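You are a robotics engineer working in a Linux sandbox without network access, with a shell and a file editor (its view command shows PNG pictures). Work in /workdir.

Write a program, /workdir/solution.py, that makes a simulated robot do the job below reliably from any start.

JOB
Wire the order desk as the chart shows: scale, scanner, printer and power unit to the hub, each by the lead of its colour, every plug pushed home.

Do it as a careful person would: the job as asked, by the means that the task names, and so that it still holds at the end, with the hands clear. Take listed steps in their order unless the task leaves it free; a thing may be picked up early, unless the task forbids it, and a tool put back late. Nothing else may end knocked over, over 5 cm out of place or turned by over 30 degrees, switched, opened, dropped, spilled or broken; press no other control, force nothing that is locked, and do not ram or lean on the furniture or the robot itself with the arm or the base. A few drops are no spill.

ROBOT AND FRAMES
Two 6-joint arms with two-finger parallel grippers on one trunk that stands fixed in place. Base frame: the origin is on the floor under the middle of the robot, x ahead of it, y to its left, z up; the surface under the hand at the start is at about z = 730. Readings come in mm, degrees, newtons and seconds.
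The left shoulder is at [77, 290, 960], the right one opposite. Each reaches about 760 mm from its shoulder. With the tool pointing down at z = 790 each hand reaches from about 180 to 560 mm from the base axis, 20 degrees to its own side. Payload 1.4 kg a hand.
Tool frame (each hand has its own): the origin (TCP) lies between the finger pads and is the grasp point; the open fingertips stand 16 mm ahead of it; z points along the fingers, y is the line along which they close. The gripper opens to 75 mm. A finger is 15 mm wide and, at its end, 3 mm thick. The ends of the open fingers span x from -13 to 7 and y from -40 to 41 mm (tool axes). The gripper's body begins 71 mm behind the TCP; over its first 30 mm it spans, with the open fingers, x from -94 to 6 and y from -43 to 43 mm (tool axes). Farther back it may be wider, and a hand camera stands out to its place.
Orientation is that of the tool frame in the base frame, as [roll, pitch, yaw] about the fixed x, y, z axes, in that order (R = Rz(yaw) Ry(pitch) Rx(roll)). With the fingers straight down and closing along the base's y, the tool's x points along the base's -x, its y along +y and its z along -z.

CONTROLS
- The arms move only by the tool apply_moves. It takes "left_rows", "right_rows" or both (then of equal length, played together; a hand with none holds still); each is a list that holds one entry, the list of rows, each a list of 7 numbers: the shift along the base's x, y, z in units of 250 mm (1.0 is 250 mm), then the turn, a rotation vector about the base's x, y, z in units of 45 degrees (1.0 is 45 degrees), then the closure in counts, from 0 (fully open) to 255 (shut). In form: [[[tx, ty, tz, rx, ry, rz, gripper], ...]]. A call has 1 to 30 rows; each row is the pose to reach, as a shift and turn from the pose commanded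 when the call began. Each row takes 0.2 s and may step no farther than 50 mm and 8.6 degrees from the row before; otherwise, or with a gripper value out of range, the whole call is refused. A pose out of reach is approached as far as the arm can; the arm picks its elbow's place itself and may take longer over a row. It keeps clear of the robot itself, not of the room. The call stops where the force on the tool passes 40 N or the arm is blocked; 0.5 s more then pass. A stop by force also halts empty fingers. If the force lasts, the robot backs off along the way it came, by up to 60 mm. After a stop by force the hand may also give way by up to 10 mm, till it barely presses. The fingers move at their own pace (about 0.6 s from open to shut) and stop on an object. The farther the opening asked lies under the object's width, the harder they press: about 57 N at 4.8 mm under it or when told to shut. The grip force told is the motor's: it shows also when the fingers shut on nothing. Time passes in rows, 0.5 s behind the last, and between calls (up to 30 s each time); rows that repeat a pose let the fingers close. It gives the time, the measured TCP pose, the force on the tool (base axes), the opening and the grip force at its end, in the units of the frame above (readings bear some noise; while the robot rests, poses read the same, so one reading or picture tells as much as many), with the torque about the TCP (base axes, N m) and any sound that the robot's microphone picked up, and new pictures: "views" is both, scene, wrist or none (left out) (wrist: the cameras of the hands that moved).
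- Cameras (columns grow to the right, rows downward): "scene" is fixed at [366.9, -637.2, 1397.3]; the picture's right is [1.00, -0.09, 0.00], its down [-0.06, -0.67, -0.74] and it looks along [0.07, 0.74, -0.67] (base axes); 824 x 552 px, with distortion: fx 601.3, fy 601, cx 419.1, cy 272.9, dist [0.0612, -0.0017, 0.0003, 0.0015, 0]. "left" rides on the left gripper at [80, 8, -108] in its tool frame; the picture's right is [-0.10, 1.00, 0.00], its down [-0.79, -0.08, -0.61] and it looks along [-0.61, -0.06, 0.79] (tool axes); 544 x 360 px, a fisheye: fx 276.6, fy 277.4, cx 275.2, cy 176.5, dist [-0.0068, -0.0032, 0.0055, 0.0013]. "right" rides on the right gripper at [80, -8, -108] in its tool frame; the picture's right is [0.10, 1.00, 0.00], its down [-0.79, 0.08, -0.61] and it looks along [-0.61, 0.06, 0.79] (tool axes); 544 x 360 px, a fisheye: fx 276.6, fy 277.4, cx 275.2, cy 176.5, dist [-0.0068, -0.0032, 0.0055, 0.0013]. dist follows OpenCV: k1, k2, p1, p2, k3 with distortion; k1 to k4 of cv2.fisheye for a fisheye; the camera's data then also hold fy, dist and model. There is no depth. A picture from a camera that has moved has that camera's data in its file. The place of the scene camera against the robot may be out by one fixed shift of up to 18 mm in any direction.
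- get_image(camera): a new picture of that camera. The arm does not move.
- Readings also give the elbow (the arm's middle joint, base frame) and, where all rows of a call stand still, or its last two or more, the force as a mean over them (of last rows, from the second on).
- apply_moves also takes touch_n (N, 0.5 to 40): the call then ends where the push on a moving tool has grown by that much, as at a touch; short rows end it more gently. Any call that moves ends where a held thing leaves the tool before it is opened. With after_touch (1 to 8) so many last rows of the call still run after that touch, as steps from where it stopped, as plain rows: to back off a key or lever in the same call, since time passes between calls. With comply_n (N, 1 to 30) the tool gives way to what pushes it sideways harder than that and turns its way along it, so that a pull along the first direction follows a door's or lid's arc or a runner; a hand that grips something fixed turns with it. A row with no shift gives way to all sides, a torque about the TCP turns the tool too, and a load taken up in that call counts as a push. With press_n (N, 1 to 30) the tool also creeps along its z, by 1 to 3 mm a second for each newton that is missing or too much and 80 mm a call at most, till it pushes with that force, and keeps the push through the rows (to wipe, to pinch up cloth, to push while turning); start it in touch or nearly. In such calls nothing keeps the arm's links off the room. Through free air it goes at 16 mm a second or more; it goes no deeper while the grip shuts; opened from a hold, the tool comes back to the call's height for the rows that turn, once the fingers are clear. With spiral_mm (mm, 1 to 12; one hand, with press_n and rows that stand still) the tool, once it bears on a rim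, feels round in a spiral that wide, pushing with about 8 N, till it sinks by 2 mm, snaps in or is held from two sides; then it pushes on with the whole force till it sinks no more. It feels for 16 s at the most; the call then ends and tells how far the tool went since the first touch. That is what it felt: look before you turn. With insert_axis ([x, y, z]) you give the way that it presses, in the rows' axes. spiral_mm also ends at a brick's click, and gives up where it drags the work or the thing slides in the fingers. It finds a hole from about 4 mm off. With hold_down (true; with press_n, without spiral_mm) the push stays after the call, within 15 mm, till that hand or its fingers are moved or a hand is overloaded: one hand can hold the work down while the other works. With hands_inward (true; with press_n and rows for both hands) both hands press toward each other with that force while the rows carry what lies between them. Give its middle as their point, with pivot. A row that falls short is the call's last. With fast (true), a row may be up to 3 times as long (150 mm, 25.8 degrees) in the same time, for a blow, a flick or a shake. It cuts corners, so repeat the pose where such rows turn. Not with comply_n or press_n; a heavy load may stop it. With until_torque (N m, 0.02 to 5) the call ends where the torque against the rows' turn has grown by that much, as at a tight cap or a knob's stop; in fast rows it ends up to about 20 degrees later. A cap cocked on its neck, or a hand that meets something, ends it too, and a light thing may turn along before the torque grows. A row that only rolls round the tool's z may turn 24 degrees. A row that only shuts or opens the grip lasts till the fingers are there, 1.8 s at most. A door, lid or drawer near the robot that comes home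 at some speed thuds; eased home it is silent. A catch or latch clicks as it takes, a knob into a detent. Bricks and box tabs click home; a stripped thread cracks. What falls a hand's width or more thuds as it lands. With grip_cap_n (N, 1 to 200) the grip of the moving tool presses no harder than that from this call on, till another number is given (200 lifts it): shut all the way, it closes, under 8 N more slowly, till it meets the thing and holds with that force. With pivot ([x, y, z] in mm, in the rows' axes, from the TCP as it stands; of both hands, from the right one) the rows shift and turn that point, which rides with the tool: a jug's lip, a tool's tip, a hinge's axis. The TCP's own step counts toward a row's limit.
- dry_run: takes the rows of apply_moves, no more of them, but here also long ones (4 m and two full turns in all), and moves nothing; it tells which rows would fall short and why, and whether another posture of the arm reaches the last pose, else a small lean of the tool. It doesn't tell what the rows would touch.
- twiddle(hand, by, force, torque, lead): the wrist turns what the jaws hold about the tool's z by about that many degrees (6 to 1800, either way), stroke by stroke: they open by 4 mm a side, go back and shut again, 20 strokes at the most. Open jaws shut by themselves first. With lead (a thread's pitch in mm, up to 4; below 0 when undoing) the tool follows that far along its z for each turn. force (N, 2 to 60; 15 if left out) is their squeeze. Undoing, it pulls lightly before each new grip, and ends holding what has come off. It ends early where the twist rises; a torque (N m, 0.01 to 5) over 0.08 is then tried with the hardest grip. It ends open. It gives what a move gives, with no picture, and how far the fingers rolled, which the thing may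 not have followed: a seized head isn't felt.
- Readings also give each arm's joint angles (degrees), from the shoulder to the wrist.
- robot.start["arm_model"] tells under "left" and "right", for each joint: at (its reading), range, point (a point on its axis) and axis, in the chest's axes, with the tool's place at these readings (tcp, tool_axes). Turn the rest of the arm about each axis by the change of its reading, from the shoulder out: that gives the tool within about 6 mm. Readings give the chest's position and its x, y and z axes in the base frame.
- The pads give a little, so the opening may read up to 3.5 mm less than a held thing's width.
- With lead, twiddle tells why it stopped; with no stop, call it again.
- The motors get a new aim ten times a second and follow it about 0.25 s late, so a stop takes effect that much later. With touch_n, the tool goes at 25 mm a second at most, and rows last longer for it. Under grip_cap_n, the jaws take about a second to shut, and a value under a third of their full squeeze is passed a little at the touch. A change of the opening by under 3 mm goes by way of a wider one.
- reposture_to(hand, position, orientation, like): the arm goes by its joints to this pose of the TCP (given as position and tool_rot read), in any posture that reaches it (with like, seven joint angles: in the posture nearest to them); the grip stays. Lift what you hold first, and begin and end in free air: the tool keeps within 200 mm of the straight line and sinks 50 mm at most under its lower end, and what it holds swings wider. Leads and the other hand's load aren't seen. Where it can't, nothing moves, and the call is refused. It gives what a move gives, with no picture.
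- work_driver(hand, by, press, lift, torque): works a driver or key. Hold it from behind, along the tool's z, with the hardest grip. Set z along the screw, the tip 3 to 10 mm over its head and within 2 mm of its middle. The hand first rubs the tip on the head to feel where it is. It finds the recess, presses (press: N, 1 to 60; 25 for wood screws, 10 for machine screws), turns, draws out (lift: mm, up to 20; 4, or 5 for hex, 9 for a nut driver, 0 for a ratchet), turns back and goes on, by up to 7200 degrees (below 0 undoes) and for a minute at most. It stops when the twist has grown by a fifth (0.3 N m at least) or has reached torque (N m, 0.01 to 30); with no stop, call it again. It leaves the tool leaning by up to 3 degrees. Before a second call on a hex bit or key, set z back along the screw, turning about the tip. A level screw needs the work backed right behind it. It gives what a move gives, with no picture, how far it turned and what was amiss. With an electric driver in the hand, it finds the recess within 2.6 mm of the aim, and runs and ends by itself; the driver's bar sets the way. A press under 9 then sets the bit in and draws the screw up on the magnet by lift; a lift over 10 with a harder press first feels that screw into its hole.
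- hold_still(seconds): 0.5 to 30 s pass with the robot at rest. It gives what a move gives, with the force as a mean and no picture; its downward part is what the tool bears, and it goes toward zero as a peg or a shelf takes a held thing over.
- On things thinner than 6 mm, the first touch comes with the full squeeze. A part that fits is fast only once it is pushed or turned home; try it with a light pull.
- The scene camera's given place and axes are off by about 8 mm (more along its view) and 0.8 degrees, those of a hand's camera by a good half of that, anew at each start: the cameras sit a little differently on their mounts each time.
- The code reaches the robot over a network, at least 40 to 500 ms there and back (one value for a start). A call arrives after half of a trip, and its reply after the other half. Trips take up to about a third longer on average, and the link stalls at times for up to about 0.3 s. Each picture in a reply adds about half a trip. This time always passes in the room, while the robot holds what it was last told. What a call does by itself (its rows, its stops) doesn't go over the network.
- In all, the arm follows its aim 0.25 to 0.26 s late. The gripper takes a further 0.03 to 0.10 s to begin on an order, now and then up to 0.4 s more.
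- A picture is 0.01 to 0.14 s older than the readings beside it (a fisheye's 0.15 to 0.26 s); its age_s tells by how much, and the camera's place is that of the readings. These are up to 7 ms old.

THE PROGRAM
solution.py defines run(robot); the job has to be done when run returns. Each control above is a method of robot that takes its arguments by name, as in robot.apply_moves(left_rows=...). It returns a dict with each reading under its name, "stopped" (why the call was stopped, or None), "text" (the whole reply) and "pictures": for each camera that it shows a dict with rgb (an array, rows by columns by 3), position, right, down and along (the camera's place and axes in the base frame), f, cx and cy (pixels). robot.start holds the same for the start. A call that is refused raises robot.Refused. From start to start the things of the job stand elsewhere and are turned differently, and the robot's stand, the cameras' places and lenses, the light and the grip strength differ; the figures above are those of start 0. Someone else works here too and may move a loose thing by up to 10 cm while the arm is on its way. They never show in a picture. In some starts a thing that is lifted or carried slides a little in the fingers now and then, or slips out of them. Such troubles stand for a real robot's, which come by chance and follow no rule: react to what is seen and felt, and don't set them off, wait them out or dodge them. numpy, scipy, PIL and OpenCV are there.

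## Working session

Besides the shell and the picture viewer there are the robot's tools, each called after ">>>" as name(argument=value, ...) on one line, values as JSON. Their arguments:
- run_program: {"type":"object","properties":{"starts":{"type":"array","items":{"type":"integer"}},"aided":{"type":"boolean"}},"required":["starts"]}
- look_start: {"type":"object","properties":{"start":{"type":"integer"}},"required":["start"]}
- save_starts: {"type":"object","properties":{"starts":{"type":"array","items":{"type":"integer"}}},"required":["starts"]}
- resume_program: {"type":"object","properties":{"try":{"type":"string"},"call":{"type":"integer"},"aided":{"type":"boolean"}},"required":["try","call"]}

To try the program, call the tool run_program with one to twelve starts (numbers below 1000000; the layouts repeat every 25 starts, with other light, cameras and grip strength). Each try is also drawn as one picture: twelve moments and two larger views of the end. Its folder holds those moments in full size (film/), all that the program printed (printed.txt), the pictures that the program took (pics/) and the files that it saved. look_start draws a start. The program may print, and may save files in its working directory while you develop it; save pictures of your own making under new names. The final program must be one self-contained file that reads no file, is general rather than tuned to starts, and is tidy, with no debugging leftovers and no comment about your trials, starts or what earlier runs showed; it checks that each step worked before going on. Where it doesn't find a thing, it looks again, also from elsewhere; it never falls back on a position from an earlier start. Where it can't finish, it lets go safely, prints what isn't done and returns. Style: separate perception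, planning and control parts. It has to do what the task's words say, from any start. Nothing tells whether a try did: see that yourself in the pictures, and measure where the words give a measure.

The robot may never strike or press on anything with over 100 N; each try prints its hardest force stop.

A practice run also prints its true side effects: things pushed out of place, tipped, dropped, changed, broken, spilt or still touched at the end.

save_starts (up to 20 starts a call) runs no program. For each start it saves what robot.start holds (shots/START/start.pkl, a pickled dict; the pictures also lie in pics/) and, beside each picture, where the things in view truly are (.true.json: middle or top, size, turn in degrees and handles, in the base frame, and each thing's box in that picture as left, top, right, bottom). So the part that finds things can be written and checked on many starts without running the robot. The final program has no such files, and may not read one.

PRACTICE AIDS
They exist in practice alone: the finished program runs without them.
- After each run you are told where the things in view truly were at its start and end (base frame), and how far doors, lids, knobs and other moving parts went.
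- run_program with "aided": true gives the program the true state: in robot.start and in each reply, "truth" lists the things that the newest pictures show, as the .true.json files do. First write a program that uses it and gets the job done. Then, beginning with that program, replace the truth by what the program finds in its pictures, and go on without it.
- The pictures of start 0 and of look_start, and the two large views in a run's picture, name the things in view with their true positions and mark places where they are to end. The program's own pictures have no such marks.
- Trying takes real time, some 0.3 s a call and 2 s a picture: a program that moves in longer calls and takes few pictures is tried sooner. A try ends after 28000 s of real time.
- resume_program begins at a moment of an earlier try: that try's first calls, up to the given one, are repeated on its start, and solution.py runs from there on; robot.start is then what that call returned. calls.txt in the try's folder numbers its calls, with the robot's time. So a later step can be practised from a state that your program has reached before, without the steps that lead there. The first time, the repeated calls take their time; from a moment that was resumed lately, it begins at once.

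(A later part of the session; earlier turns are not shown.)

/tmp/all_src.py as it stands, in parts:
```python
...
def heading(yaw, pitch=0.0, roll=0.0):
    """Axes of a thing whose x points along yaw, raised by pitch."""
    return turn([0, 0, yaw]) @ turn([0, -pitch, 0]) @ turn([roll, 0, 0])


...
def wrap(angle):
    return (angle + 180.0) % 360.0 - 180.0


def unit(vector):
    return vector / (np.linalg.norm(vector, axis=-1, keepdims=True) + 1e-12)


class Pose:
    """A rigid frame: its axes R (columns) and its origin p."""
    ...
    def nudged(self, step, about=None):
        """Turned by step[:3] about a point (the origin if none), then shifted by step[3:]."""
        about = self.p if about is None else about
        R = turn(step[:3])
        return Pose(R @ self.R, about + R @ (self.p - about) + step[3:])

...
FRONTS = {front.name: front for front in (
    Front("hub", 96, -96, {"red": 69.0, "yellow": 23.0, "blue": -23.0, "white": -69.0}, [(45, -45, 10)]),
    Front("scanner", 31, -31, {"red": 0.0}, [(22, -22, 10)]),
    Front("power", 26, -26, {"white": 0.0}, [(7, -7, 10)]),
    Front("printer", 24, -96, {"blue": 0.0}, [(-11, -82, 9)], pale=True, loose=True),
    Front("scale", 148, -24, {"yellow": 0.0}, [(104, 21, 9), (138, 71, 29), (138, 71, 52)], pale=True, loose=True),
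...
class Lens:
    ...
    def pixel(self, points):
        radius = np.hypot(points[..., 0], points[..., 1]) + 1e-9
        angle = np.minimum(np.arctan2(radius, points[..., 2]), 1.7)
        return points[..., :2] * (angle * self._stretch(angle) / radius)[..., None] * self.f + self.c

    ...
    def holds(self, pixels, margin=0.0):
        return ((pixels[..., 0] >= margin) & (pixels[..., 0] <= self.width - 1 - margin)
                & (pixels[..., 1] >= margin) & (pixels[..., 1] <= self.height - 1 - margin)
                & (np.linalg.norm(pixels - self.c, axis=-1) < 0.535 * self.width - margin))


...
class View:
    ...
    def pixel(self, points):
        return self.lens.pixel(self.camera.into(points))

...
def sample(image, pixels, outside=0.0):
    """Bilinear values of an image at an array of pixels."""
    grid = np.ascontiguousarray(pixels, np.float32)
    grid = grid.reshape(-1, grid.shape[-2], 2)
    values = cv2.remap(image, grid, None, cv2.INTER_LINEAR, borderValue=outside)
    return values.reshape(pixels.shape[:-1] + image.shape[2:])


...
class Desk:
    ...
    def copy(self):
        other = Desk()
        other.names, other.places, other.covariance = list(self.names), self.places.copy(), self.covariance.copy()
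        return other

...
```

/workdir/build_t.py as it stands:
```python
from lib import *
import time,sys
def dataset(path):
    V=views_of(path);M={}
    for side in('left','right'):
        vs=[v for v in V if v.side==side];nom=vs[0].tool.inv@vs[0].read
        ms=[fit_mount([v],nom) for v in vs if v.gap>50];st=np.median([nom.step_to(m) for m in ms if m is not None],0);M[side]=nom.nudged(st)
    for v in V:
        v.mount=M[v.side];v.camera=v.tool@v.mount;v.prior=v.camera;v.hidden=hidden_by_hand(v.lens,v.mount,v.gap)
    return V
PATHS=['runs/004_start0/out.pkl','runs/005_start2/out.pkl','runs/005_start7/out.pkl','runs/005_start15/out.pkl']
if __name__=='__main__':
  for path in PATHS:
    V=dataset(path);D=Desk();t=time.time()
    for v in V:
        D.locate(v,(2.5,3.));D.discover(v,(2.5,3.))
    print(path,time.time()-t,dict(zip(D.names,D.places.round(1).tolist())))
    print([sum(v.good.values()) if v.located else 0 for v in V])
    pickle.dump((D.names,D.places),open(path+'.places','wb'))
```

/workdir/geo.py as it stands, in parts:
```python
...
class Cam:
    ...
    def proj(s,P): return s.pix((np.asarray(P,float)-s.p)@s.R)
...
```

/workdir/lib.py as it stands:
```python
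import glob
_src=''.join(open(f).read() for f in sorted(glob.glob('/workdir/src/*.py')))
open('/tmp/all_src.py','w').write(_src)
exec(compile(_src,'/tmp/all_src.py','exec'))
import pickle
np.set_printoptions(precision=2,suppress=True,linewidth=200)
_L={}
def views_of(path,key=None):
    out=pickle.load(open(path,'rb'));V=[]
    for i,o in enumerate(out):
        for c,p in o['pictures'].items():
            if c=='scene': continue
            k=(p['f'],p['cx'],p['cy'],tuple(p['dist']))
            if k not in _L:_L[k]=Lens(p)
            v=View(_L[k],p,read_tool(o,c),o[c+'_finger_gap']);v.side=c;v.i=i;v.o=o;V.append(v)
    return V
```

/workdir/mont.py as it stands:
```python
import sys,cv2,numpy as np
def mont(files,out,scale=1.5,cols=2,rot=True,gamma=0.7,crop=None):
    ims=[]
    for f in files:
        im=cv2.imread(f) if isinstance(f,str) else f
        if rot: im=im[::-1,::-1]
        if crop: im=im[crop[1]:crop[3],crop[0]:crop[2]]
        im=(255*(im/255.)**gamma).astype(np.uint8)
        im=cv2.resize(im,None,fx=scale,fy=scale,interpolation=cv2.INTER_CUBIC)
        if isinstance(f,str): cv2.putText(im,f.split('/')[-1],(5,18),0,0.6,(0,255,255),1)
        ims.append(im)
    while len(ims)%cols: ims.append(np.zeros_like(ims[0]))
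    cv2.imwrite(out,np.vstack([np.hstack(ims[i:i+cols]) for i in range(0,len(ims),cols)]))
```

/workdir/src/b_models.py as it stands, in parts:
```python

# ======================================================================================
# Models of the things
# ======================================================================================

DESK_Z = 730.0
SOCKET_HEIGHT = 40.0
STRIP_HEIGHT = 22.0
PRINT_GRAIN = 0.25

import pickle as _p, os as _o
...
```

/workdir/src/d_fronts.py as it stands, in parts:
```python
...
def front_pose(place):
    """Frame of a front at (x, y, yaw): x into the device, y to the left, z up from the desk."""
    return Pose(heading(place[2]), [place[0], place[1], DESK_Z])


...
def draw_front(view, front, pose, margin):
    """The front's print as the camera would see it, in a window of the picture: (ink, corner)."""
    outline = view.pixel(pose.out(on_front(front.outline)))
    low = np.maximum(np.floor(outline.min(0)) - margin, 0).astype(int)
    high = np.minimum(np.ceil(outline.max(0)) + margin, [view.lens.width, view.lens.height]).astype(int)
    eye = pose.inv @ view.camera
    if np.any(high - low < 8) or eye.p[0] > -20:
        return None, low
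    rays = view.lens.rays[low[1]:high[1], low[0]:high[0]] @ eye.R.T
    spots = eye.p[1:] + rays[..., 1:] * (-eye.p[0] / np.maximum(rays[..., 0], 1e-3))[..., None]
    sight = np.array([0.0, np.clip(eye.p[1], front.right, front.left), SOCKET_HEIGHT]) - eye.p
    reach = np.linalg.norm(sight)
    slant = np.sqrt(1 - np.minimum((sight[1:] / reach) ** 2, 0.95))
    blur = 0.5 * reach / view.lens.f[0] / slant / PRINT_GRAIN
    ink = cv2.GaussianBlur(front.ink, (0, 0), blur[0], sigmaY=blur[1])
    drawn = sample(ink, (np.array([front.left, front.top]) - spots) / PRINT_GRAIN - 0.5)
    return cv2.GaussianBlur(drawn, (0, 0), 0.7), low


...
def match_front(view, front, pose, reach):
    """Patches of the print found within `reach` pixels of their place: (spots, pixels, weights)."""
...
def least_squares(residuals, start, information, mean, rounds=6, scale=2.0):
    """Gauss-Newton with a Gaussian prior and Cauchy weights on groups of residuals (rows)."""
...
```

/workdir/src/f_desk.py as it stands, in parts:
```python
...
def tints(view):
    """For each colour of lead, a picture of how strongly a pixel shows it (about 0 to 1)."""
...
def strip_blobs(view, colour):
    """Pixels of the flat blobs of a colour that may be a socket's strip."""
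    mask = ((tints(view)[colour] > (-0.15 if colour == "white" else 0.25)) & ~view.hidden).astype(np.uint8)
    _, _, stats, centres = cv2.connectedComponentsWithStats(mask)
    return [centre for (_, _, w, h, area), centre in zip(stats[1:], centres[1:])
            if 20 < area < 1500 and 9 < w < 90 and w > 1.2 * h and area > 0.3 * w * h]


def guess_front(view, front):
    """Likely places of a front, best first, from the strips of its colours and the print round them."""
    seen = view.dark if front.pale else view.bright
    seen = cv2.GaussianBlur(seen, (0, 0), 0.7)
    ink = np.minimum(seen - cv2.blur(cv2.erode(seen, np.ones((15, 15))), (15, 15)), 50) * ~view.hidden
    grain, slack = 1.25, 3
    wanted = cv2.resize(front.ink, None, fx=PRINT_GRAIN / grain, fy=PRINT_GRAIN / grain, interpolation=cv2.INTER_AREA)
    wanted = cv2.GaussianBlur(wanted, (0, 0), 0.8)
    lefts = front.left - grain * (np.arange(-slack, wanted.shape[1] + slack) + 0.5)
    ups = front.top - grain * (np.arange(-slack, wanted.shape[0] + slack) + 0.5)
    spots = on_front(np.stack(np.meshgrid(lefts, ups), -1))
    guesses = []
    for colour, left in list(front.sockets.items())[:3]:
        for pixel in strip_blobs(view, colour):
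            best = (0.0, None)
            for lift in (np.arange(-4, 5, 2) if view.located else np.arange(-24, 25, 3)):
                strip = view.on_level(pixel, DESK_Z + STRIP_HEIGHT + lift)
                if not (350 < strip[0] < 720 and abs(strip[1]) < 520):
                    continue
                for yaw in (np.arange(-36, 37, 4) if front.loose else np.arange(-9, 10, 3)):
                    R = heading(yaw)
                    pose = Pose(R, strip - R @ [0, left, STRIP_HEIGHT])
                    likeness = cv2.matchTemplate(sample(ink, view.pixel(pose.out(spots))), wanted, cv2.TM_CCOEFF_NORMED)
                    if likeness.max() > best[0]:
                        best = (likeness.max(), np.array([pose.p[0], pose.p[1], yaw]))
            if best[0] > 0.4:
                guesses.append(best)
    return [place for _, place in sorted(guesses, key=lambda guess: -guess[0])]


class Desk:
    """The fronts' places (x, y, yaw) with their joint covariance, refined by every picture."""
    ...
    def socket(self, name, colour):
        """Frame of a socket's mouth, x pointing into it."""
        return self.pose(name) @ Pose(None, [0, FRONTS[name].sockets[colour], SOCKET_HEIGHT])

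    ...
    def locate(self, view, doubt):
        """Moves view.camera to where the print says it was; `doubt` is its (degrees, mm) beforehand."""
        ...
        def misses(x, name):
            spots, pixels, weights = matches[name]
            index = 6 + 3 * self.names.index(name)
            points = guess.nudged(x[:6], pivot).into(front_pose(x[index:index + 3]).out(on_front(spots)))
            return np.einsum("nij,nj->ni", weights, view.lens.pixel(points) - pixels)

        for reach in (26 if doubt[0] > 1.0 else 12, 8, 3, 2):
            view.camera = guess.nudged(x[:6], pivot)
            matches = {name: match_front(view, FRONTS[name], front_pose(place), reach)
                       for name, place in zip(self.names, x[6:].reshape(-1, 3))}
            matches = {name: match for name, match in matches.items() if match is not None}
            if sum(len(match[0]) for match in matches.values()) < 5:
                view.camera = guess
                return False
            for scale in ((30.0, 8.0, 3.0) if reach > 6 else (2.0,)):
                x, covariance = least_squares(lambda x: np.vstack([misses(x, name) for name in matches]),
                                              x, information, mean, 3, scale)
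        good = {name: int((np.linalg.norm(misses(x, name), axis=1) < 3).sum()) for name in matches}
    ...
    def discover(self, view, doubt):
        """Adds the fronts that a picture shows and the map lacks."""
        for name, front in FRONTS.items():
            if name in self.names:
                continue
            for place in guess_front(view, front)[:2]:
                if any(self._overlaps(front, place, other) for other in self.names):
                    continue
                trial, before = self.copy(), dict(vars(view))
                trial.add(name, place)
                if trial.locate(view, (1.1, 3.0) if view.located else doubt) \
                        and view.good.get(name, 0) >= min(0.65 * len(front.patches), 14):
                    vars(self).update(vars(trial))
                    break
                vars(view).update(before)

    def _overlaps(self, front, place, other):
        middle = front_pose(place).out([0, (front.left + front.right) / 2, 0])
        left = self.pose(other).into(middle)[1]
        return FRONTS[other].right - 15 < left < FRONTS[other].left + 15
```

View /workdir/v/b.png

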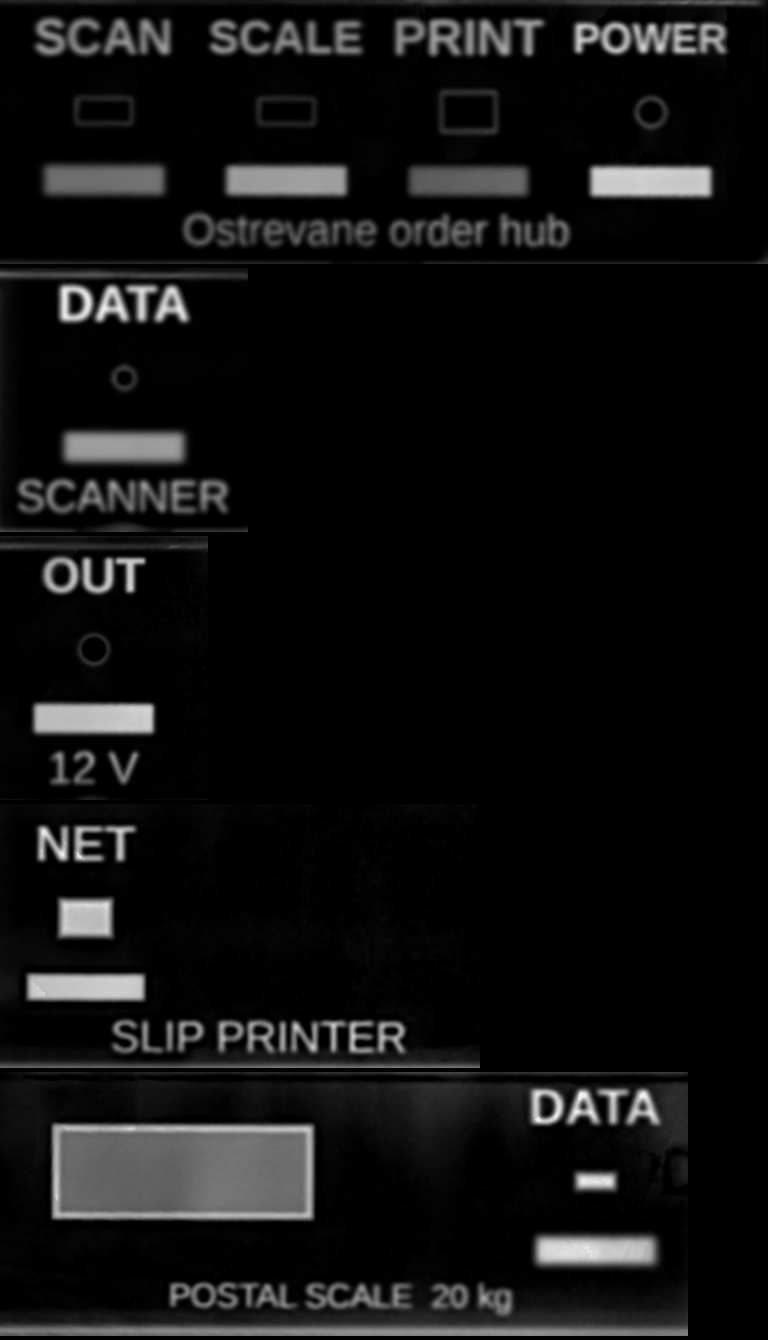

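```bash
cd /workdir; cat > meas_t.py <<'EOF'
from lib import *
from scipy.optimize import least_squares as ls
from scipy.special import erf
A=pickle.load(open('A.pkl','rb'))
def fit(name,u0,v0,hw,hh,kind,w,h):
    f=FRONTS[name];m=A[name];H,W=m.shape
    U,V=np.meshgrid(f.left-(np.arange(W)+.5)/4,f.top-(np.arange(H)+.5)/4)
    k=(abs(U-u0)<hw)&(abs(V-v0)<hh);u,v,g=U[k],V[k],m[k]
    def box(x,w,h): 
        s=x[4]*2**.5
        return .25*(erf((u-x[0]+w/2)/s)-erf((u-x[0]-w/2)/s))*(erf((v-x[1]+h/2)/s)-erf((v-x[1]-h/2)/s))
    def disc(x,d): return .5*(1-erf((np.hypot(u-x[0],v-x[1])-d/2)/x[4]/2**.5))
    def r(x):
        B=[np.ones_like(u),u-u0,v-v0]
        if kind=='box':B+=[box(x,x[2],x[3])]
        if kind=='rim':B+=[box(x,x[2],x[3]),box(x,x[2]+1,x[3]+1)]
        if kind=='ring':B+=[disc(x,x[2]),disc(x,x[2]+1)]
        B=np.array(B).T;return B@np.linalg.lstsq(B,g,rcond=None)[0]-g
    s=ls(r,[u0,v0,w,h,.5]);print(name,kind,s.x)
    return s.x
if __name__=='__main__':
  for u,k,w,h in((70,'rim',13,6),(24.4,'rim',13,6),(-21.2,'rim',13,9),(-66.8,'ring',7,7)):
    fit('hub',u,22.7,19,6.5,'box',30,7);fit('hub',u,40,10,8,k,w,h)
  for n,u,k,w,h in(('scanner',0,'ring',5,5),('power',2.5,'ring',7,7),('printer',2.6,'box',13,9),('scale',-1,'box',10,4)):
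    fit(n,u,22.7,19,6.5,'box',30,7);fit(n,u,40,10,8,k,w,h)
EOF
python3 meas_t.py; python3 - <<'EOF'
from mont import *;import pickle
out=pickle.load(open('runs/004_start0/out.pkl','rb'))
from geo import *
T=pickle.load(open('runs/003_start0/out.pkl','rb'))[-1]['truth']
ims=[]
for t in T:
    if 'plug' not in t['name']: continue
    c=[]
    for i,o in enumerate(out[:72]+out[78:]):
        for s,p in o['pictures'].items():
            if s=='scene':continue
            cam=Cam(p);u=cam.proj(t['centre']);d=np.linalg.norm(cam.p-t['centre'])
            if 50<u[0]<494 and 45<u[1]<165: c.append((d,u,p))
    c.sort(key=lambda x:x[0]);row=[]
    for d,u,p in [c[min(k,len(c)-1)] for k in (0,2,4,6)]:
        row.append(cv2.resize(cv2.getRectSubPix(p['rgb'],(110,100),tuple(map(float,u)))[::-1,::-1,::-1],None,fx=2,fy=2,interpolation=cv2.INTER_CUBIC))
    ims.append(np.vstack(row))
cv2.imwrite('v/a.png',(255*(np.hstack(ims)/255)**.8).astype(np.uint8))
EOF
```

```text
hub box [69.87 22.97 29.24  6.57  0.8 ]
hub rim [69.98 40.28 13.23  5.74  0.58]
hub box [24.3  22.84 29.3   6.71  0.59]
hub rim [24.36 40.15 13.27  5.76  0.58]
hub box [-21.2   22.7   29.     6.5    0.72]
hub rim [-21.16  40.02  13.     9.24   0.59]
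hub box [-66.76  22.61  29.49   6.81   0.5 ]
hub ring [-66.79  39.89   6.5    6.85   0.52]
scanner box [-0.03 23.2  29.17  6.54  0.88]
scanner ring [-0.11 40.47  4.51  4.92  0.61]
power box [ 2.5  22.36 29.49  6.85  0.48]
power ring [ 2.51 39.65  6.54  7.01  0.45]
printer box [ 2.5  22.16 29.51  6.7   0.36]
printer box [ 2.59 39.49 13.84 10.12  0.53]
scale box [-0.93 23.41 30.5   7.79  0.94]
scale box [-0.9  40.67 10.41  4.53  0.64]
```

View /workdir/v/a.png

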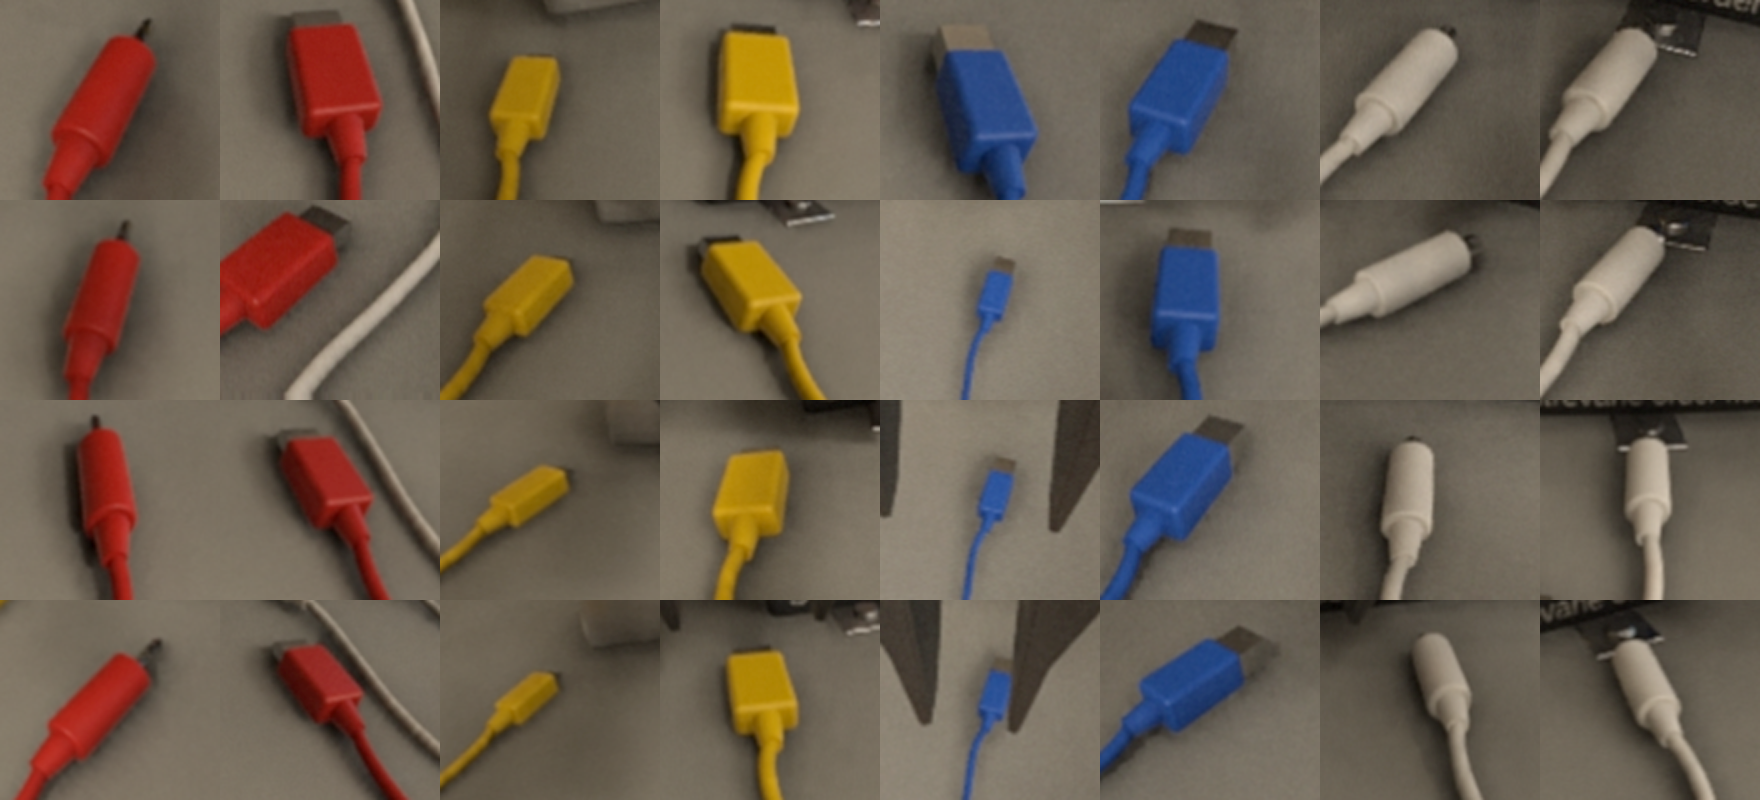

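```bash
cd /workdir; cat > clean_t.py <<'EOF'
import numpy as np,cv2,pickle,zlib,base64,textwrap,sys
from scipy.signal import fftconvolve
A=pickle.load(open('A.pkl','rb'))
S=46/45.573
OLD={'hub':(96,1.6,40.085),'scanner':(31,-0.07,40.49),'power':(26,2.5,39.66),'printer':(24,2.55,39.49),'scale':(148,-0.9,40.67)}
# name: (left,right) about the socket / middle
EXT={'hub':(92,-92),'scanner':(30,-30),'power':(22,-22),'printer':(22,-88),'scale':(142,-22)}
WORDS={'hub':[(88,50,52,65),(44,2,52,65),(-2,-44,52,65),(-47,-91,52,65),(52,-52,4,17)],'scanner':[(19,-19,52,65),(29,-29,4,17)],'power':[(16,-16,52,65),(14,-14,4,17)],
 'printer':[(15,-15,52,65),(-4,-84,4.5,16)],'scale':[(19,-19,52,65),(110,18,6,16.5)]}
SOCK={'hub':[(69,13.3,5.8),(23,13.3,5.8),(-23,13.1,9.3),(-69,6.6,0)],'scanner':[(0,4.6,0)],'power':[(0,6.6,0)],'printer':[(0,13.9,10.1)],'scale':[(0,10.3,4.4)]}
T={};code=[]
for n,(l,r) in EXT.items():
    g=.125;u=l-(np.arange(int((l-r)/g))+.5)*g;v=66-(np.arange(int(62/g))+.5)*g;U,V=np.meshgrid(u,v)
    left,u0,v0=OLD[n];a=np.radians(0.163)
    uo=u0+(U-a*(V-40))/S;vo=v0+((V-40)+a*U)/S
    m=cv2.remap(A[n],((left-uo)*4-.5).astype(np.float32),((68-vo)*4-.5).astype(np.float32),cv2.INTER_CUBIC,borderMode=cv2.BORDER_REPLICATE)
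    if n in('printer','scale'): pale=True
    else: pale=False
    out=np.zeros_like(m)
    for a0,a1,b0,b1 in WORDS[n]:
        k=(U<a0)&(U>a1)&(V>b0)&(V<b1);ys,xs=np.where(k);sl=np.s_[ys.min():ys.max()+1,xs.min():xs.max()+1]
        p=m[sl];p=p-cv2.GaussianBlur(cv2.morphologyEx(cv2.GaussianBlur(p,(0,0),2),cv2.MORPH_OPEN,np.ones((41,41),np.uint8)),(0,0),12)
        p=p.clip(0)+1e-4;e=p.copy()
        for _ in range(15): e*=cv2.GaussianBlur(p/(cv2.GaussianBlur(e,(0,0),3.8)+1e-6),(0,0),3.8)
        e/=np.percentile(e,93);out[sl]=((e-.12)/.8).clip(0,1)
    for c,w,h in SOCK[n]:
        out[(abs(U-c)<15)&(abs(V-22.5)<3.5)]=1
        if pale: out[(abs(U-c)<w/2)&(abs(V-40)<h/2)]=1
        elif h: out[(abs(U-c)<w/2+.5)&(abs(V-40)<h/2+.5)&~((abs(U-c)<w/2)&(abs(V-40)<h/2))]=.8
        else: out[abs(np.hypot(U-c,V-40)-w/2-.25)<.25]=.8
    if n=='scale':
        row=m[(abs(v-43)<6)].mean(0);col=m[:,abs(u-105)<25].mean(1)
        def edges(p,x,lo,hi):
            d=np.gradient(cv2.GaussianBlur(p[None],(0,0),1)[0]);k=(x>lo)&(x<hi);d=d*k;return x[d.argmax()],x[d.argmin()]
        ul,ur=edges(row,u,65,142);vt,vb=edges(col,v,26,60);print('display',ul,ur,vt,vb)
        out[(U<ul)&(U>ur)&(V<vt)&(V>vb)]=1;out[(U<ul-1.5)&(U>ur+1.5)&(V<vt-1.5)&(V>vb+1.5)]=.67
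    q=np.round(3*cv2.resize(out,None,fx=.25,fy=.25,interpolation=cv2.INTER_AREA)).astype(np.uint8);T[n]=q
    b=q.ravel();b=(b[0::4]<<6|b[1::4]<<4|b[2::4]<<2|b[3::4]).astype(np.uint8)
    s=base64.b64encode(zlib.compress(b.tobytes(),9)).decode();print(n,q.shape,len(s))
    code.append(f'    "{n}": """\n'+'\n'.join(textwrap.wrap(s,112))+'\n""",\n')
open('src/y_print.py','w').write('''

# ======================================================================================
# The print on each front (words, socket mouths, colour strips): a picture with four levels
# of ink, PRINT_GRAIN mm to the pixel, four pixels to the byte, compressed.
# ======================================================================================

PRINT = {
'''+''.join(code)+'}\n')
cv2.imwrite('v/b.png',cv2.resize(85*np.vstack([cv2.copyMakeBorder(t,0,4,0,368-t.shape[1],0) for t in T.values()]),None,fx=2,fy=2,interpolation=cv2.INTER_NEAREST))
EOF
python3 clean_t.py; cp A.pkl A_keep.pkl; mv src/y_print.py src/b_print.py; mv src/b_models.py src/b_things.py
```

```text
hub (124, 368) 2048
scanner (124, 120) 824
power (124, 88) 504
printer (124, 220) 912
display 137.3125 70.9375 54.1875 29.8125
scale (124, 328) 1104
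```

View /workdir/v/b.png

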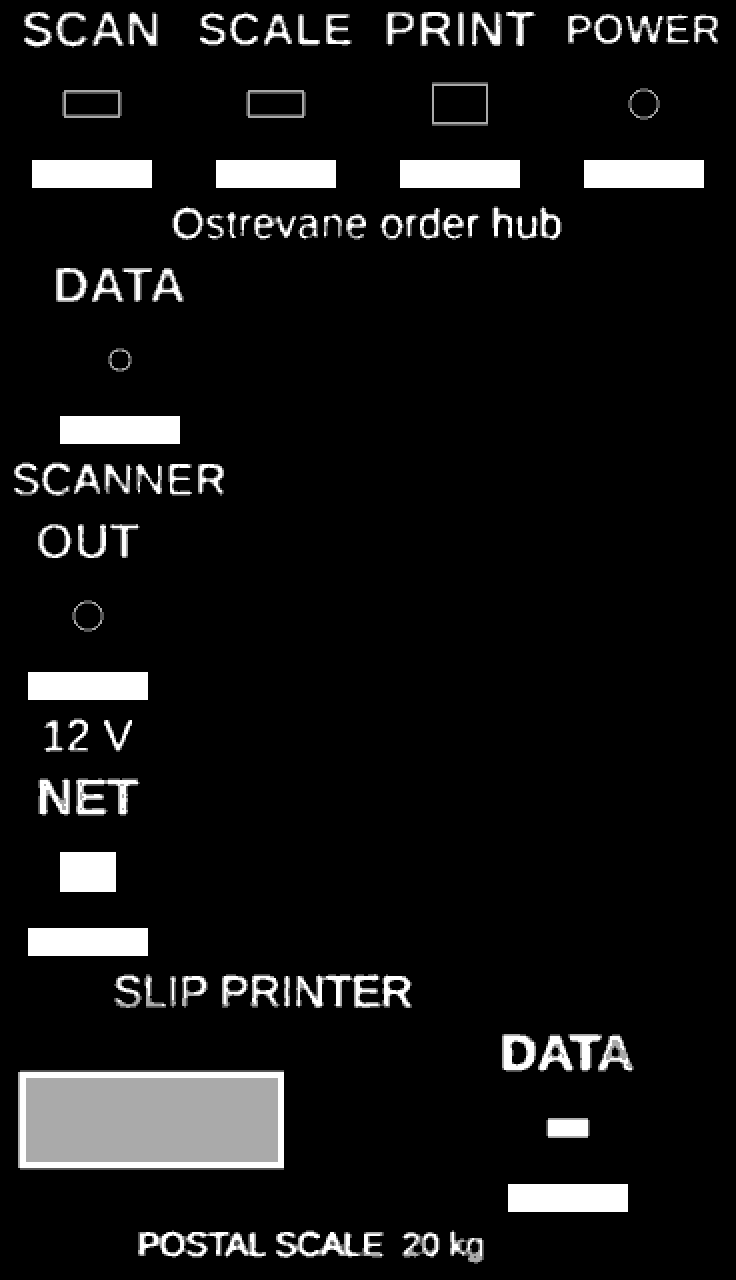

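```bash
cd /workdir; sed -i 's/for _ in range(15)/for _ in range(15 if pale else 3)/; s#src/y_print.py#src/b_print.py#' clean_t.py; python3 clean_t.py
cat > src/b_things.py <<'EOF'


# ======================================================================================
# Models of the things
# ======================================================================================

DESK_Z = 730.0
SOCKET_HEIGHT = 40.0
STRIP_HEIGHT = 22.5
PRINT_GRAIN = 0.5
PRINT_TOP, PRINT_BOTTOM = 66.0, 4.0


class Front:
    """A device's front, in the frame of the body that it belongs to (y to the left, z up).

    Hub, scanner and power unit are screwed down in one line and make up one body, the bank.
    `rows` are the lines of print (first, last, height) besides the sockets' own words and strips.
    """

    def __init__(self, name, body, left, right, sockets, rows):
        self.name, self.body, self.left, self.right, self.sockets = name, body, left, right, sockets
        self.pale = body != "bank"
        packed = np.frombuffer(zlib.decompress(base64.b64decode(PRINT[name])), np.uint8)
        levels = np.stack([packed >> shift & 3 for shift in (6, 4, 2, 0)], 1)
        self.ink = levels.reshape(-1, round((left - right) / PRINT_GRAIN)).astype(np.float32) / 3
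        self.outline = np.array([(u, v) for u in np.linspace(left, right, 5) for v in (PRINT_BOTTOM, PRINT_TOP)])
        patches = []
        for middle in sockets.values():
            patches += [(middle + side, STRIP_HEIGHT, 7, 6.5) for side in (-14, 14)]
            patches += [(middle + side, 58.5, 7, 6.5) for side in (-13, -4.5, 4.5, 13)]
            patches += [(middle, SOCKET_HEIGHT, 10, 8)]
        for first, last, height in rows:
            patches += [(u, height, 7, 6.5) for u in np.linspace(first, last, int(abs(last - first) / 9) + 2)]
        self.patches = np.array(patches, float)


FRONTS = {front.name: front for front in (
    Front("hub", "bank", 92, -92, {"red": 69.0, "yellow": 23.0, "blue": -23.0, "white": -69.0}, [(45, -45, 10.5)]),
    Front("scanner", "bank", 171, 111, {"red": 141.0}, [(163, 119, 10.5)]),
    Front("power", "bank", -119, -163, {"white": -141.0}, [(-134, -148, 10.5)]),
    Front("printer", "printer", 22, -88, {"blue": 0.0}, [(-10, -77, 10.5)]),
    Front("scale", "scale", 142, -22, {"yellow": 0.0}, [(102, 25, 11), (136, 72, 30), (136, 72, 54)]),
)}
BODIES = {"bank": FRONTS["hub"], "printer": FRONTS["printer"], "scale": FRONTS["scale"]}


class Shape:
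    """A kind of plug. Its frame lies in the shoulder of its body; x points along the metal tip."""

    BOOT = 10.0

    def __init__(self, name, length, width, height, tip, tip_width, round_body=False):
        self.name, self.length, self.width, self.height = name, length, width, height
        self.tip, self.tip_width, self.round = tip, tip_width, round_body
        angles = np.radians(np.arange(0, 360, 15) + 7.5)
        circle = np.stack([np.cos(angles), np.sin(angles)], 1)
        bevel = 1.0
        corner = np.array([width, height]) / 2 - bevel
        rim = circle * (width / 2 - bevel) if round_body else np.sign(circle) * corner
        self.body = np.vstack([self._ring(x, rim + circle * bevel * grow) for x, grow in
                               ((0, 0.3), (-0.3, 0.75), (-bevel, 1), (bevel - length, 1), (0.3 - length, 0.75), (-length, 0.3))])
        self.boot = np.vstack([self._ring(-length, circle * 4.0), self._ring(-length - self.BOOT, circle * 3.0)])
        self.tail = np.vstack([self._ring(-length - self.BOOT - x, circle * 2.3) for x in (0, 8)])

    @staticmethod
    def _ring(x, points):
        return np.column_stack([np.full(len(points), float(x)), points])


USB_A = Shape("USB-A", 25, 17, 10, 12, 12)
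USB_C = Shape("USB-C", 25, 14, 9, 7, 8.3)
JACK = Shape("jack", 27, 12, 12, 14, 3.5, round_body=True)
BARREL = Shape("barrel", 27, 12, 12, 10, 5.5, round_body=True)
NETWORK = Shape("network", 26, 15, 12, 14, 11.7)

# The chart: for each lead, its two sockets from left to right, with the plug that each takes.
WIRING = {
    "red": (("scanner", JACK), ("hub", USB_A)),
    "white": (("hub", BARREL), ("power", BARREL)),
    "yellow": (("scale", USB_C), ("hub", USB_A)),
    "blue": (("hub", NETWORK), ("printer", NETWORK)),
}

# A finger's corners in the tool frame, y counted outward from its pad.
FINGER = np.array([(6, 0, 16), (6, 2.4, 16), (-4.5, 0, 16), (-4.5, 2.4, 16), (6, 7.5, -10), (6, 0, -10),
                   (6, 24.5, -49), (6, 25.5, -68), (6, 0, -68), (-45, 0, -40), (-45, 20, -60), (-18, 0, -3)], float)
FINGER_PIECES = ((0, 1, 2, 3, 4, 5, 11), (4, 5, 6, 7, 8, 9, 10, 11))
EOF
python3 - <<'EOF'
s=open('src/d_fronts.py').read()
s=s.replace("np.array([front.left, front.top])","np.array([front.left, PRINT_TOP])")
s=s.replace("""    ink = cv2.GaussianBlur(front.ink, (0, 0), blur[0], sigmaY=blur[1])
    drawn = sample(ink, (np.array([front.left, PRINT_TOP]) - spots) / PRINT_GRAIN - 0.5)""","""    ink = cv2.GaussianBlur(np.pad(front.ink, 8), (0, 0), blur[0], sigmaY=blur[1])
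    drawn = sample(ink, (np.array([front.left, PRINT_TOP]) - spots) / PRINT_GRAIN + 7.5)""")
open('src/d_fronts.py','w').write(s)
s=open('src/f_desk.py').read()
s=s.replace("front.top","PRINT_TOP").replace("front.loose","front.pale")
s=s.replace("""        return self.pose(name) @ Pose(None, [0, FRONTS[name].sockets[colour], SOCKET_HEIGHT])""","""        return self.pose(FRONTS[name].body) @ Pose(None, [0, FRONTS[name].sockets[colour], SOCKET_HEIGHT])""")
s=s.replace("index = 6 + 3 * self.names.index(name)","index = 6 + 3 * self.names.index(FRONTS[name].body)")
s=s.replace("""            matches = {name: match_front(view, FRONTS[name], front_pose(place), reach)
                       for name, place in zip(self.names, x[6:].reshape(-1, 3))}""","""            places = dict(zip(self.names, x[6:].reshape(-1, 3)))
            matches = {name: match_front(view, front, front_pose(places[front.body]), reach)
                       for name, front in FRONTS.items() if front.body in places}""")
s=s.replace("for name, front in FRONTS.items():\n            if name in self.names","for name, front in BODIES.items():\n            if name in self.names")
s=s.replace("""                if any(self._overlaps(front, place, other) for other in self.names):
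                    continue
""","")
s=s.replace("view.good.get(name, 0) >= min(0.65 * len(front.patches), 14)","view.good.get(front.name, 0) >= min(0.65 * len(front.patches), 16)")
s=s[:s.index("\n    def _overlaps")]
s=s.replace("for colour, left in list(front.sockets.items())[:3]:\n        for pixel in strip_blobs(view, colour):","for colour, left in front.sockets.items():\n        for pixel in strip_blobs(view, colour) if colour != \"white\" else ():")
s=s.replace("""(-0.15 if colour == "white" else 0.25)""","0.25")
open('src/f_desk.py','w').write(s)
EOF
cat > src/g_plugs.py <<'EOF'


# ======================================================================================
# Perception: plugs
# ======================================================================================

def contrast(view, colour):
    """A picture in which a lead of this colour is brighter than anything round it."""
    tints(view)
    r, g, b = np.moveaxis(view.balanced, -1, 0)
    mixes = {"red": lambda: r - (g + b) / 2, "yellow": lambda: (r + g) / 2 - b,
             "blue": lambda: b - r, "white": lambda: np.minimum(np.minimum(r, g), b)}
    return np.ascontiguousarray(mixes[colour](), np.float32)


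def outline(view, shape, pose, count=56):
    """Points of the body's silhouette: (points in the plug's frame, their pixels, outward normals)."""
    pixels = view.pixel(pose.out(shape.body))
    ring = cv2.convexHull(pixels.astype(np.float32), returnPoints=False).ravel()
    ring = np.r_[ring, ring[0]]
    run = np.r_[0, np.cumsum(np.linalg.norm(np.diff(pixels[ring], axis=0), axis=1))]
    at = (np.arange(count) + 0.5) * run[-1] / count
    points = np.stack([np.interp(at, run, axis) for axis in shape.body[ring].T], 1)
    ahead, behind = (np.stack([np.interp((at + d) % run[-1], run, axis) for axis in pixels[ring].T], 1) for d in (1, -1))
    normals = unit(ahead - behind)[:, ::-1] * [1, -1]
    pixels = view.pixel(pose.out(points))
    normals *= np.sign(((pixels - pixels.mean(0)) * normals).sum())
    boot = cv2.convexHull(view.pixel(pose.out(np.vstack([shape.boot, shape.tail]))).astype(np.float32))
    free = np.array([cv2.pointPolygonTest(boot, (float(x), float(y)), True) < -1.5 for x, y in pixels + normals])
    return points[free], pixels[free], normals[free]


def find_edges(view, image, shape, pose, reach, held):
    """Where the silhouette is seen: (points in the plug's frame, seen pixels, normals), and the share seen."""
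    points, pixels, normals = outline(view, shape, pose)
    usable = view.lens.holds(pixels, reach + 2)
    if not held:
        usable &= sample(view.hidden.astype(np.float32), pixels[None])[0] == 0
    points, pixels, normals = points[usable], pixels[usable], normals[usable]
    if len(points) < 8:
        return None, 0.0
    steps = np.arange(-reach - 2, reach + 2.01, 0.25)
    along = normals[:, ::-1] * [1, -1]
    profiles = sum(sample(image, pixels[:, None] + normals[:, None] * steps[:, None] + along[:, None] * side)
                   for side in (-1, 0, 1)) / 3
    fall = -ndimage.gaussian_filter1d(profiles, 3.0, axis=1, order=1)[:, 7:-7] * 4
    steps = steps[7:-7]
    best = np.argmax(fall * np.exp(-0.5 * (steps / (1.2 * reach)) ** 2), axis=1)
    rows = np.arange(len(best))
    for _ in range(4):
        best = np.clip(best, 1, len(steps) - 2)
        best += np.argmax(np.stack([fall[rows, best + d] for d in (-1, 0, 1)]), 0) - 1
    inner = (best > 0) & (best < len(steps) - 1)
    best = np.clip(best, 1, len(steps) - 2)
    before, peak, after = (fall[rows, best + d] for d in (-1, 0, 1))
    offsets = steps[best] + 0.125 * np.clip((after - before) / np.maximum(2 * peak - before - after, 1e-9), -1, 1)
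    strong = inner & (peak > max(0.25 * np.percentile(peak, 75), 0.025))
    return (points[strong], (pixels + normals * offsets[:, None])[strong], normals[strong]), len(points)


def fit_plug(views, colour, shape, guess, doubt, held=False, reaches=(6, 3, 2)):
    """Fits a plug's pose to its silhouette in pictures.

    `doubt` is the spread of the guess in the plug's own axes: three turns about the middle of its
    body, three shifts. Returns the pose and the share of the silhouette that agrees with it.
    """
    middle = np.array([-shape.length / 2, 0, 0])
    images = [contrast(view, colour) for view in views]
    information = np.diag(1 / np.asarray(doubt, float) ** 2)
    x, share = np.zeros(6), 0.0

    def posed(x):
        return guess @ Pose().nudged(x, middle)

    for reach in reaches:
        found = [(view, *find_edges(view, image, shape, posed(x), reach, held)) for view, image in zip(views, images)]
        found = [entry for entry in found if entry[1] is not None and len(entry[1][0])]
        if not found:
            return guess, 0.0

        def misses(x):
            pose = posed(x)
            return np.concatenate([((view.pixel(pose.out(points)) - pixels) * normals).sum(1)
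                                   for view, (points, pixels, normals), _ in found])[:, None] / 0.5

        x, _ = least_squares(misses, x, information, np.zeros(6), 4, 0.7 * reach)
        share = (np.abs(misses(x)) < 1.6).sum() / sum(entry[2] for entry in found)
    return posed(x), float(share)
EOF
cat > cal_plug.py <<'EOF'
from build_t import *
import json
from scipy.optimize import least_squares as ls
STARTS=[0,2,7,15]
def truth(s):
    T={}
    for c in ['scene','left','right']:
        for t in json.load(open(f'shots/{s}/pics/000_{c}.true.json'))['things']:
            if 'plug' in t['name']: T[tuple(t['centre'])]=t
    R=[]
    for t in T.values():
        col=t['name'].split()[0];sh={(17,47):USB_A,(14,44):USB_C,(12,52):JACK,(12,48):BARREL,(15,51):NETWORK}[int(t['size'][0]),int(t['size'][2])]
        R.append((col,sh,np.array(t['centre']),t['yaw']+90,t['size'][2]))
    return R
if __name__=='__main__':
  offs={}
  for s,path in zip(STARTS,PATHS):
    V=[v for v in dataset(path) if v.gap>50];D=Desk()
    for rep in range(2):
      for v in V:
        v.camera=v.prior;v.located=False;D.locate(v,(2.5,3.));D.discover(v,(2.5,3.))
    print(s,dict(zip(D.names,D.places.round(1).tolist())),[sum(v.good.values()) if v.located else 0 for v in V])
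    V=[v for v in V if v.located and sum(v.good.values())>25]
    for v in V:
        for n,(spots,pix,W) in v.matches.items():
            P=D.pose(FRONTS[n].body);eye=P.inv@v.camera;d=v.lens.ray(pix)@eye.R.T;X=eye.p+d*(-eye.p[0]/d[:,:1])
            for sp,x,r in zip(spots,X,np.linalg.norm(X-eye.p,axis=1)):
                if r<220: offs.setdefault((n,sp[1]),[]).append(x[1:]-sp)
    pickle.dump((D.names,D.places,[(v.i,v.side,v.camera.R,v.camera.p) for v in V]),open(path+'.loc','wb'))
  for k in sorted(offs): print(k,len(offs[k]),np.median(offs[k],0),1.48*np.median(abs(offs[k]-np.median(offs[k],0)),0))
EOF
time python3 cal_plug.py
```

```text
hub (124, 368) 2112
scanner (124, 120) 856
power (124, 88) 524
printer (124, 220) 912
display 137.3125 70.9375 54.1875 29.8125
scale (124, 328) 1104
0 {'bank': [536.4, 51.0, -0.1], 'printer': [552.0, -171.9, -6.8], 'scale': [589.6, 261.1, 13.8]} [19, 22, 19, 13, 38, 45, 46, 42, 43, 45, 50, 48, 65, 66, 37, 34, 56, 50, 57, 70, 69, 61, 64, 64, 0, 16, 70, 59, 56, 58, 76, 74, 65, 54, 67, 36, 40, 65, 70, 63, 52, 39, 44, 31, 38, 45, 42, 21, 38, 38, 40, 33]
2 {'scale': [502.6, 122.2, 0.8], 'bank': [486.1, -102.8, 0.1], 'printer': [457.2, -317.9, -0.5]} [32, 54, 46, 31, 42, 59, 59, 66, 67, 71, 69, 79, 71, 79, 79, 64, 52, 46, 50, 44, 56, 66, 71, 61, 67, 78, 70, 66, 73, 82]
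7 {'scale': [490.3, 170.5, 12.0], 'bank': [486.2, -51.6, -0.1], 'printer': [480.3, -265.6, -1.8]} [39, 46, 52, 34, 48, 59, 60, 63, 67, 78, 67, 88, 80, 75, 94, 68, 64, 35, 42, 39, 40, 58, 76, 71, 75, 69, 70, 71, 75, 83]
15 {'bank': [537.3, -1.7, -0.2], 'printer': [532.4, -212.2, -3.3], 'scale': [519.4, 207.3, -0.7]} [29, 33, 50, 34, 46, 57, 58, 67, 68, 69, 69, 79, 75, 76, 74, 66, 54, 40, 43, 45, 48, 66, 71, 68, 70, 77, 72, 70, 70, 72]
('hub', np.float64(10.5)) 224 [ 1.04 -0.07] [0.53 0.12]
('hub', np.float64(22.5)) 145 [ 0.85 -0.01] [0.69 0.11]
('hub', np.float64(40.0)) 67 [ 0.8  -0.04] [0.79 0.09]
('hub', np.float64(58.5)) 317 [ 0.75 -0.02] [0.64 0.05]
('power', np.float64(10.5)) 44 [ 0.92 -0.06] [0.5  0.07]
('power', np.float64(22.5)) 30 [ 0.77 -0.01] [0.55 0.07]
('power', np.float64(58.5)) 52 [ 0.84 -0.04] [0.69 0.04]
('printer', np.float64(10.5)) 77 [0.47 0.01] [0.32 0.07]
('printer', np.float64(22.5)) 36 [0.47 0.  ] [0.5  0.03]
('printer', np.float64(40.0)) 23 [ 0.6  -0.06] [0.2  0.06]
('printer', np.float64(58.5)) 81 [0.45 0.  ] [0.34 0.04]
('scale', np.float64(11.0)) 128 [0.37 0.14] [0.32 0.17]
('scale', np.float64(22.5)) 24 [0.36 0.16] [0.43 0.1 ]
('scale', np.float64(30.0)) 56 [0.55 0.28] [0.46 0.07]
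('scale', np.float64(40.0)) 12 [0.59 0.13] [0.23 0.08]
('scale', np.float64(54.0)) 61 [ 0.33 -0.1 ] [0.52 0.15]
('scale', np.float64(58.5)) 36 [0.64 0.07] [0.38 0.09]
('scanner', np.float64(10.5)) 115 [ 0.38 -0.03] [0.34 0.12]
('scanner', np.float64(22.5)) 46 [0.25 0.03] [0.27 0.08]
('scanner', np.float64(40.0)) 19 [0.24 0.01] [0.28 0.05]
('scanner', np.float64(58.5)) 95 [ 0.27 -0.04] [0.22 0.07]
real	0m53.387s
user	0m53.263s
sys	0m0.471s
```

```bash
cd /workdir; cat > cal_plug2.py <<'EOF'
from cal_plug import *
data=[]
for s,path in zip(STARTS,PATHS):
    names,places,loc=pickle.load(open(path+'.loc','rb'));V={(v.i,v.side):v for v in dataset(path)};W=[]
    for i,side,R,p in loc:
        v=V[i,side];v.camera=Pose(R,p);D=Desk()
        for n,q in zip(names,places):D.add(n,q)
        D.covariance*=1e-6
        if D.locate(v,(2.5,10)) and v.i<70: W.append(v)
    rows=[]
    for col,sh,c,yaw,Lt in truth(s):
        R=heading(yaw);g=Pose(R,c+R@[Lt/2-sh.tip,0,0])
        vs=[v for v in W if np.linalg.norm(v.camera.p-c)<260 and v.lens.holds(v.pixel(c),35)]
        if len(vs)<3: continue
        for _ in range(2): g,sh_=fit_plug(vs,col,sh,g,[3,3,5,5,5,3],reaches=(10,5,3))
        if sh_<.3: continue
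        ims=[contrast(v,col) for v in vs];dims=np.array([sh.length,sh.width,sh.height],float);x=np.zeros(9)
        for it in range(3):
            S=Shape('',*dims,sh.tip,1,sh.round)
            F=[(v,find_edges(v,im,S,g,2,False)[0]) for v,im in zip(vs,ims)];F=[f for f in F if f[1] is not None]
            def r(x):
                P=g@Pose().nudged(x[:6]);return np.r_[np.concatenate([((v.pixel(P.out(p*(1+x[6:]/dims)))-u)*n).sum(1) for v,(p,u,n) in F]),x[0]*.3,(x[7]-x[8])*30*sh.round]
            q=ls(r,np.zeros(9),loss='cauchy',f_scale=.4);g=g@Pose().nudged(q.x[:6]);dims+=q.x[6:]
        mid=g.out([sh.tip-Lt/2,0,0]);rows.append((c,mid))
        print(s,col,sh.name,len(vs),'dims',dims,'c-true',mid-c,'z',round(g.out([-12,0,0])[2]-730-sh.height/2,2),'ypr',Rotation.from_matrix(g.R).as_euler('ZYX',degrees=True)-[yaw,0,0],'res',np.median(abs(q.fun)).round(2))
    A=np.array([r[0][:2] for r in rows]);B=np.array([r[1][:2] for r in rows]);a=(A-A.mean(0))@[1,1j];b=(B-B.mean(0))@[1,1j];k=(b@a.conj())/(a@a.conj());print('scale',abs(k),np.degrees(np.angle(k)),(B-A).mean(0))
EOF
time python3 cal_plug2.py
```

```text
0 red jack 18 dims [28.4  11.61 10.88] c-true [1.75 1.56 0.37] z 0.37 ypr [ 0.37 -0.09 11.43] res 0.17
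0 red USB-A 14 dims [27.06 16.26  9.28] c-true [3.5  0.87 0.4 ] z 0.4 ypr [-0.61  0.08 -0.52] res 0.11
0 yellow USB-C 7 dims [26.74 13.27  8.3 ] c-true [1.41 1.71 0.67] z 0.19 ypr [-0.27 -0.35 -1.29] res 0.17
0 yellow USB-A 19 dims [27.02 16.17  9.17] c-true [4.41 1.27 0.25] z 0.25 ypr [ 0.15  0.   -0.6 ] res 0.15
0 blue network 13 dims [27.   14.25 11.08] c-true [1.31 0.8  0.57] z 0.57 ypr [-0.67  0.02 -0.16] res 0.17
0 white barrel 26 dims [28.46 12.02 12.01] c-true [2.21 0.7  0.23] z 0.23 ypr [-0.72  0.07 -3.77] res 0.15
0 white barrel 28 dims [28.61 11.92 11.89] c-true [2.13 1.43 0.31] z 0.31 ypr [ 0.33 -0.01  3.18] res 0.16
scale 1.0016369802271254 -0.04942532560555312 [2.39 1.19]
2 red jack 13 dims [28.07 11.44 11.44] c-true [ 0.9  -3.31  0.46] z 0.46 ypr [ 0.16 -0.44 31.97] res 0.14
2 red USB-A 5 dims [26.79 16.02  9.2 ] c-true [ 3.22 -4.58  0.44] z 0.44 ypr [ 0.77 -0.19  0.49] res 0.2
2 yellow USB-C 3 dims [26.72 13.28  8.29] c-true [-0.45 -3.2   0.81] z 0.33 ypr [-0.74 -0.43 -1.74] res 0.09
2 white barrel 7 dims [28.45 11.99 12.  ] c-true [ 2.72 -2.39  0.09] z 0.09 ypr [-0.52  0.02 -5.44] res 0.14
2 white barrel 7 dims [28.38 12.17 12.17] c-true [ 1.83 -2.1   0.31] z 0.3 ypr [-0.5   0.39 17.37] res 0.25
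scale 0.9978326746310682 0.3931882379791956 [ 1.65 -3.12]
7 red jack 10 dims [28.74 11.62 11.61] c-true [ 2.52 -1.13  0.42] z 0.42 ypr [ 0.23  0.1  -3.57] res 0.09
7 red USB-A 14 dims [27.17 16.27  9.21] c-true [ 3.64 -1.13  0.41] z 0.41 ypr [-0.27  0.03 -0.51] res 0.15
7 blue network 4 dims [26.81 13.83 11.17] c-true [ 0.54 -0.86  0.96] z 0.96 ypr [-0.56  0.32  1.06] res 0.12
7 blue network 5 dims [26.87 14.33 11.23] c-true [ 1.18 -0.72  0.4 ] z 0.4 ypr [ 0.1  -0.37  1.87] res 0.21
7 white barrel 11 dims [28.55 11.88 11.88] c-true [ 2.53 -1.42  0.4 ] z 0.38 ypr [-0.59  0.39  2.63] res 0.15
7 white barrel 13 dims [28.49 11.9  11.9 ] c-true [ 2.56 -1.07  0.35] z 0.33 ypr [-0.45  0.38  4.38] res 0.13
scale 0.9994044709526655 -0.2780918402993625 [ 2.16 -1.05]
15 red jack 13 dims [28.09 11.3  10.95] c-true [ 2.69 -1.22  0.48] z 0.48 ypr [ -0.3   -0.41 -34.44] res 0.12
15 red USB-A 9 dims [27.02 16.21  9.14] c-true [ 4.78 -2.24  0.45] z 0.45 ypr [-0.21 -0.15 -0.64] res 0.15
15 blue network 13 dims [27.07 14.3  11.04] c-true [ 2.31 -1.92  0.42] z 0.42 ypr [-0.2  -0.01 -0.06] res 0.15
15 white barrel 10 dims [28.54 11.84 11.85] c-true [ 2.75 -1.1   0.42] z 0.42 ypr [-0.72 -0.06 13.01] res 0.24
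15 white barrel 13 dims [28.42 11.64 11.64] c-true [ 2.98 -1.35  0.46] z 0.46 ypr [-0.96 -0.09  8.9 ] res 0.17
scale 0.9990784092818771 -0.23234974109865644 [ 3.1  -1.57]
real	0m23.471s
user	0m23.584s
sys	0m0.733s
```

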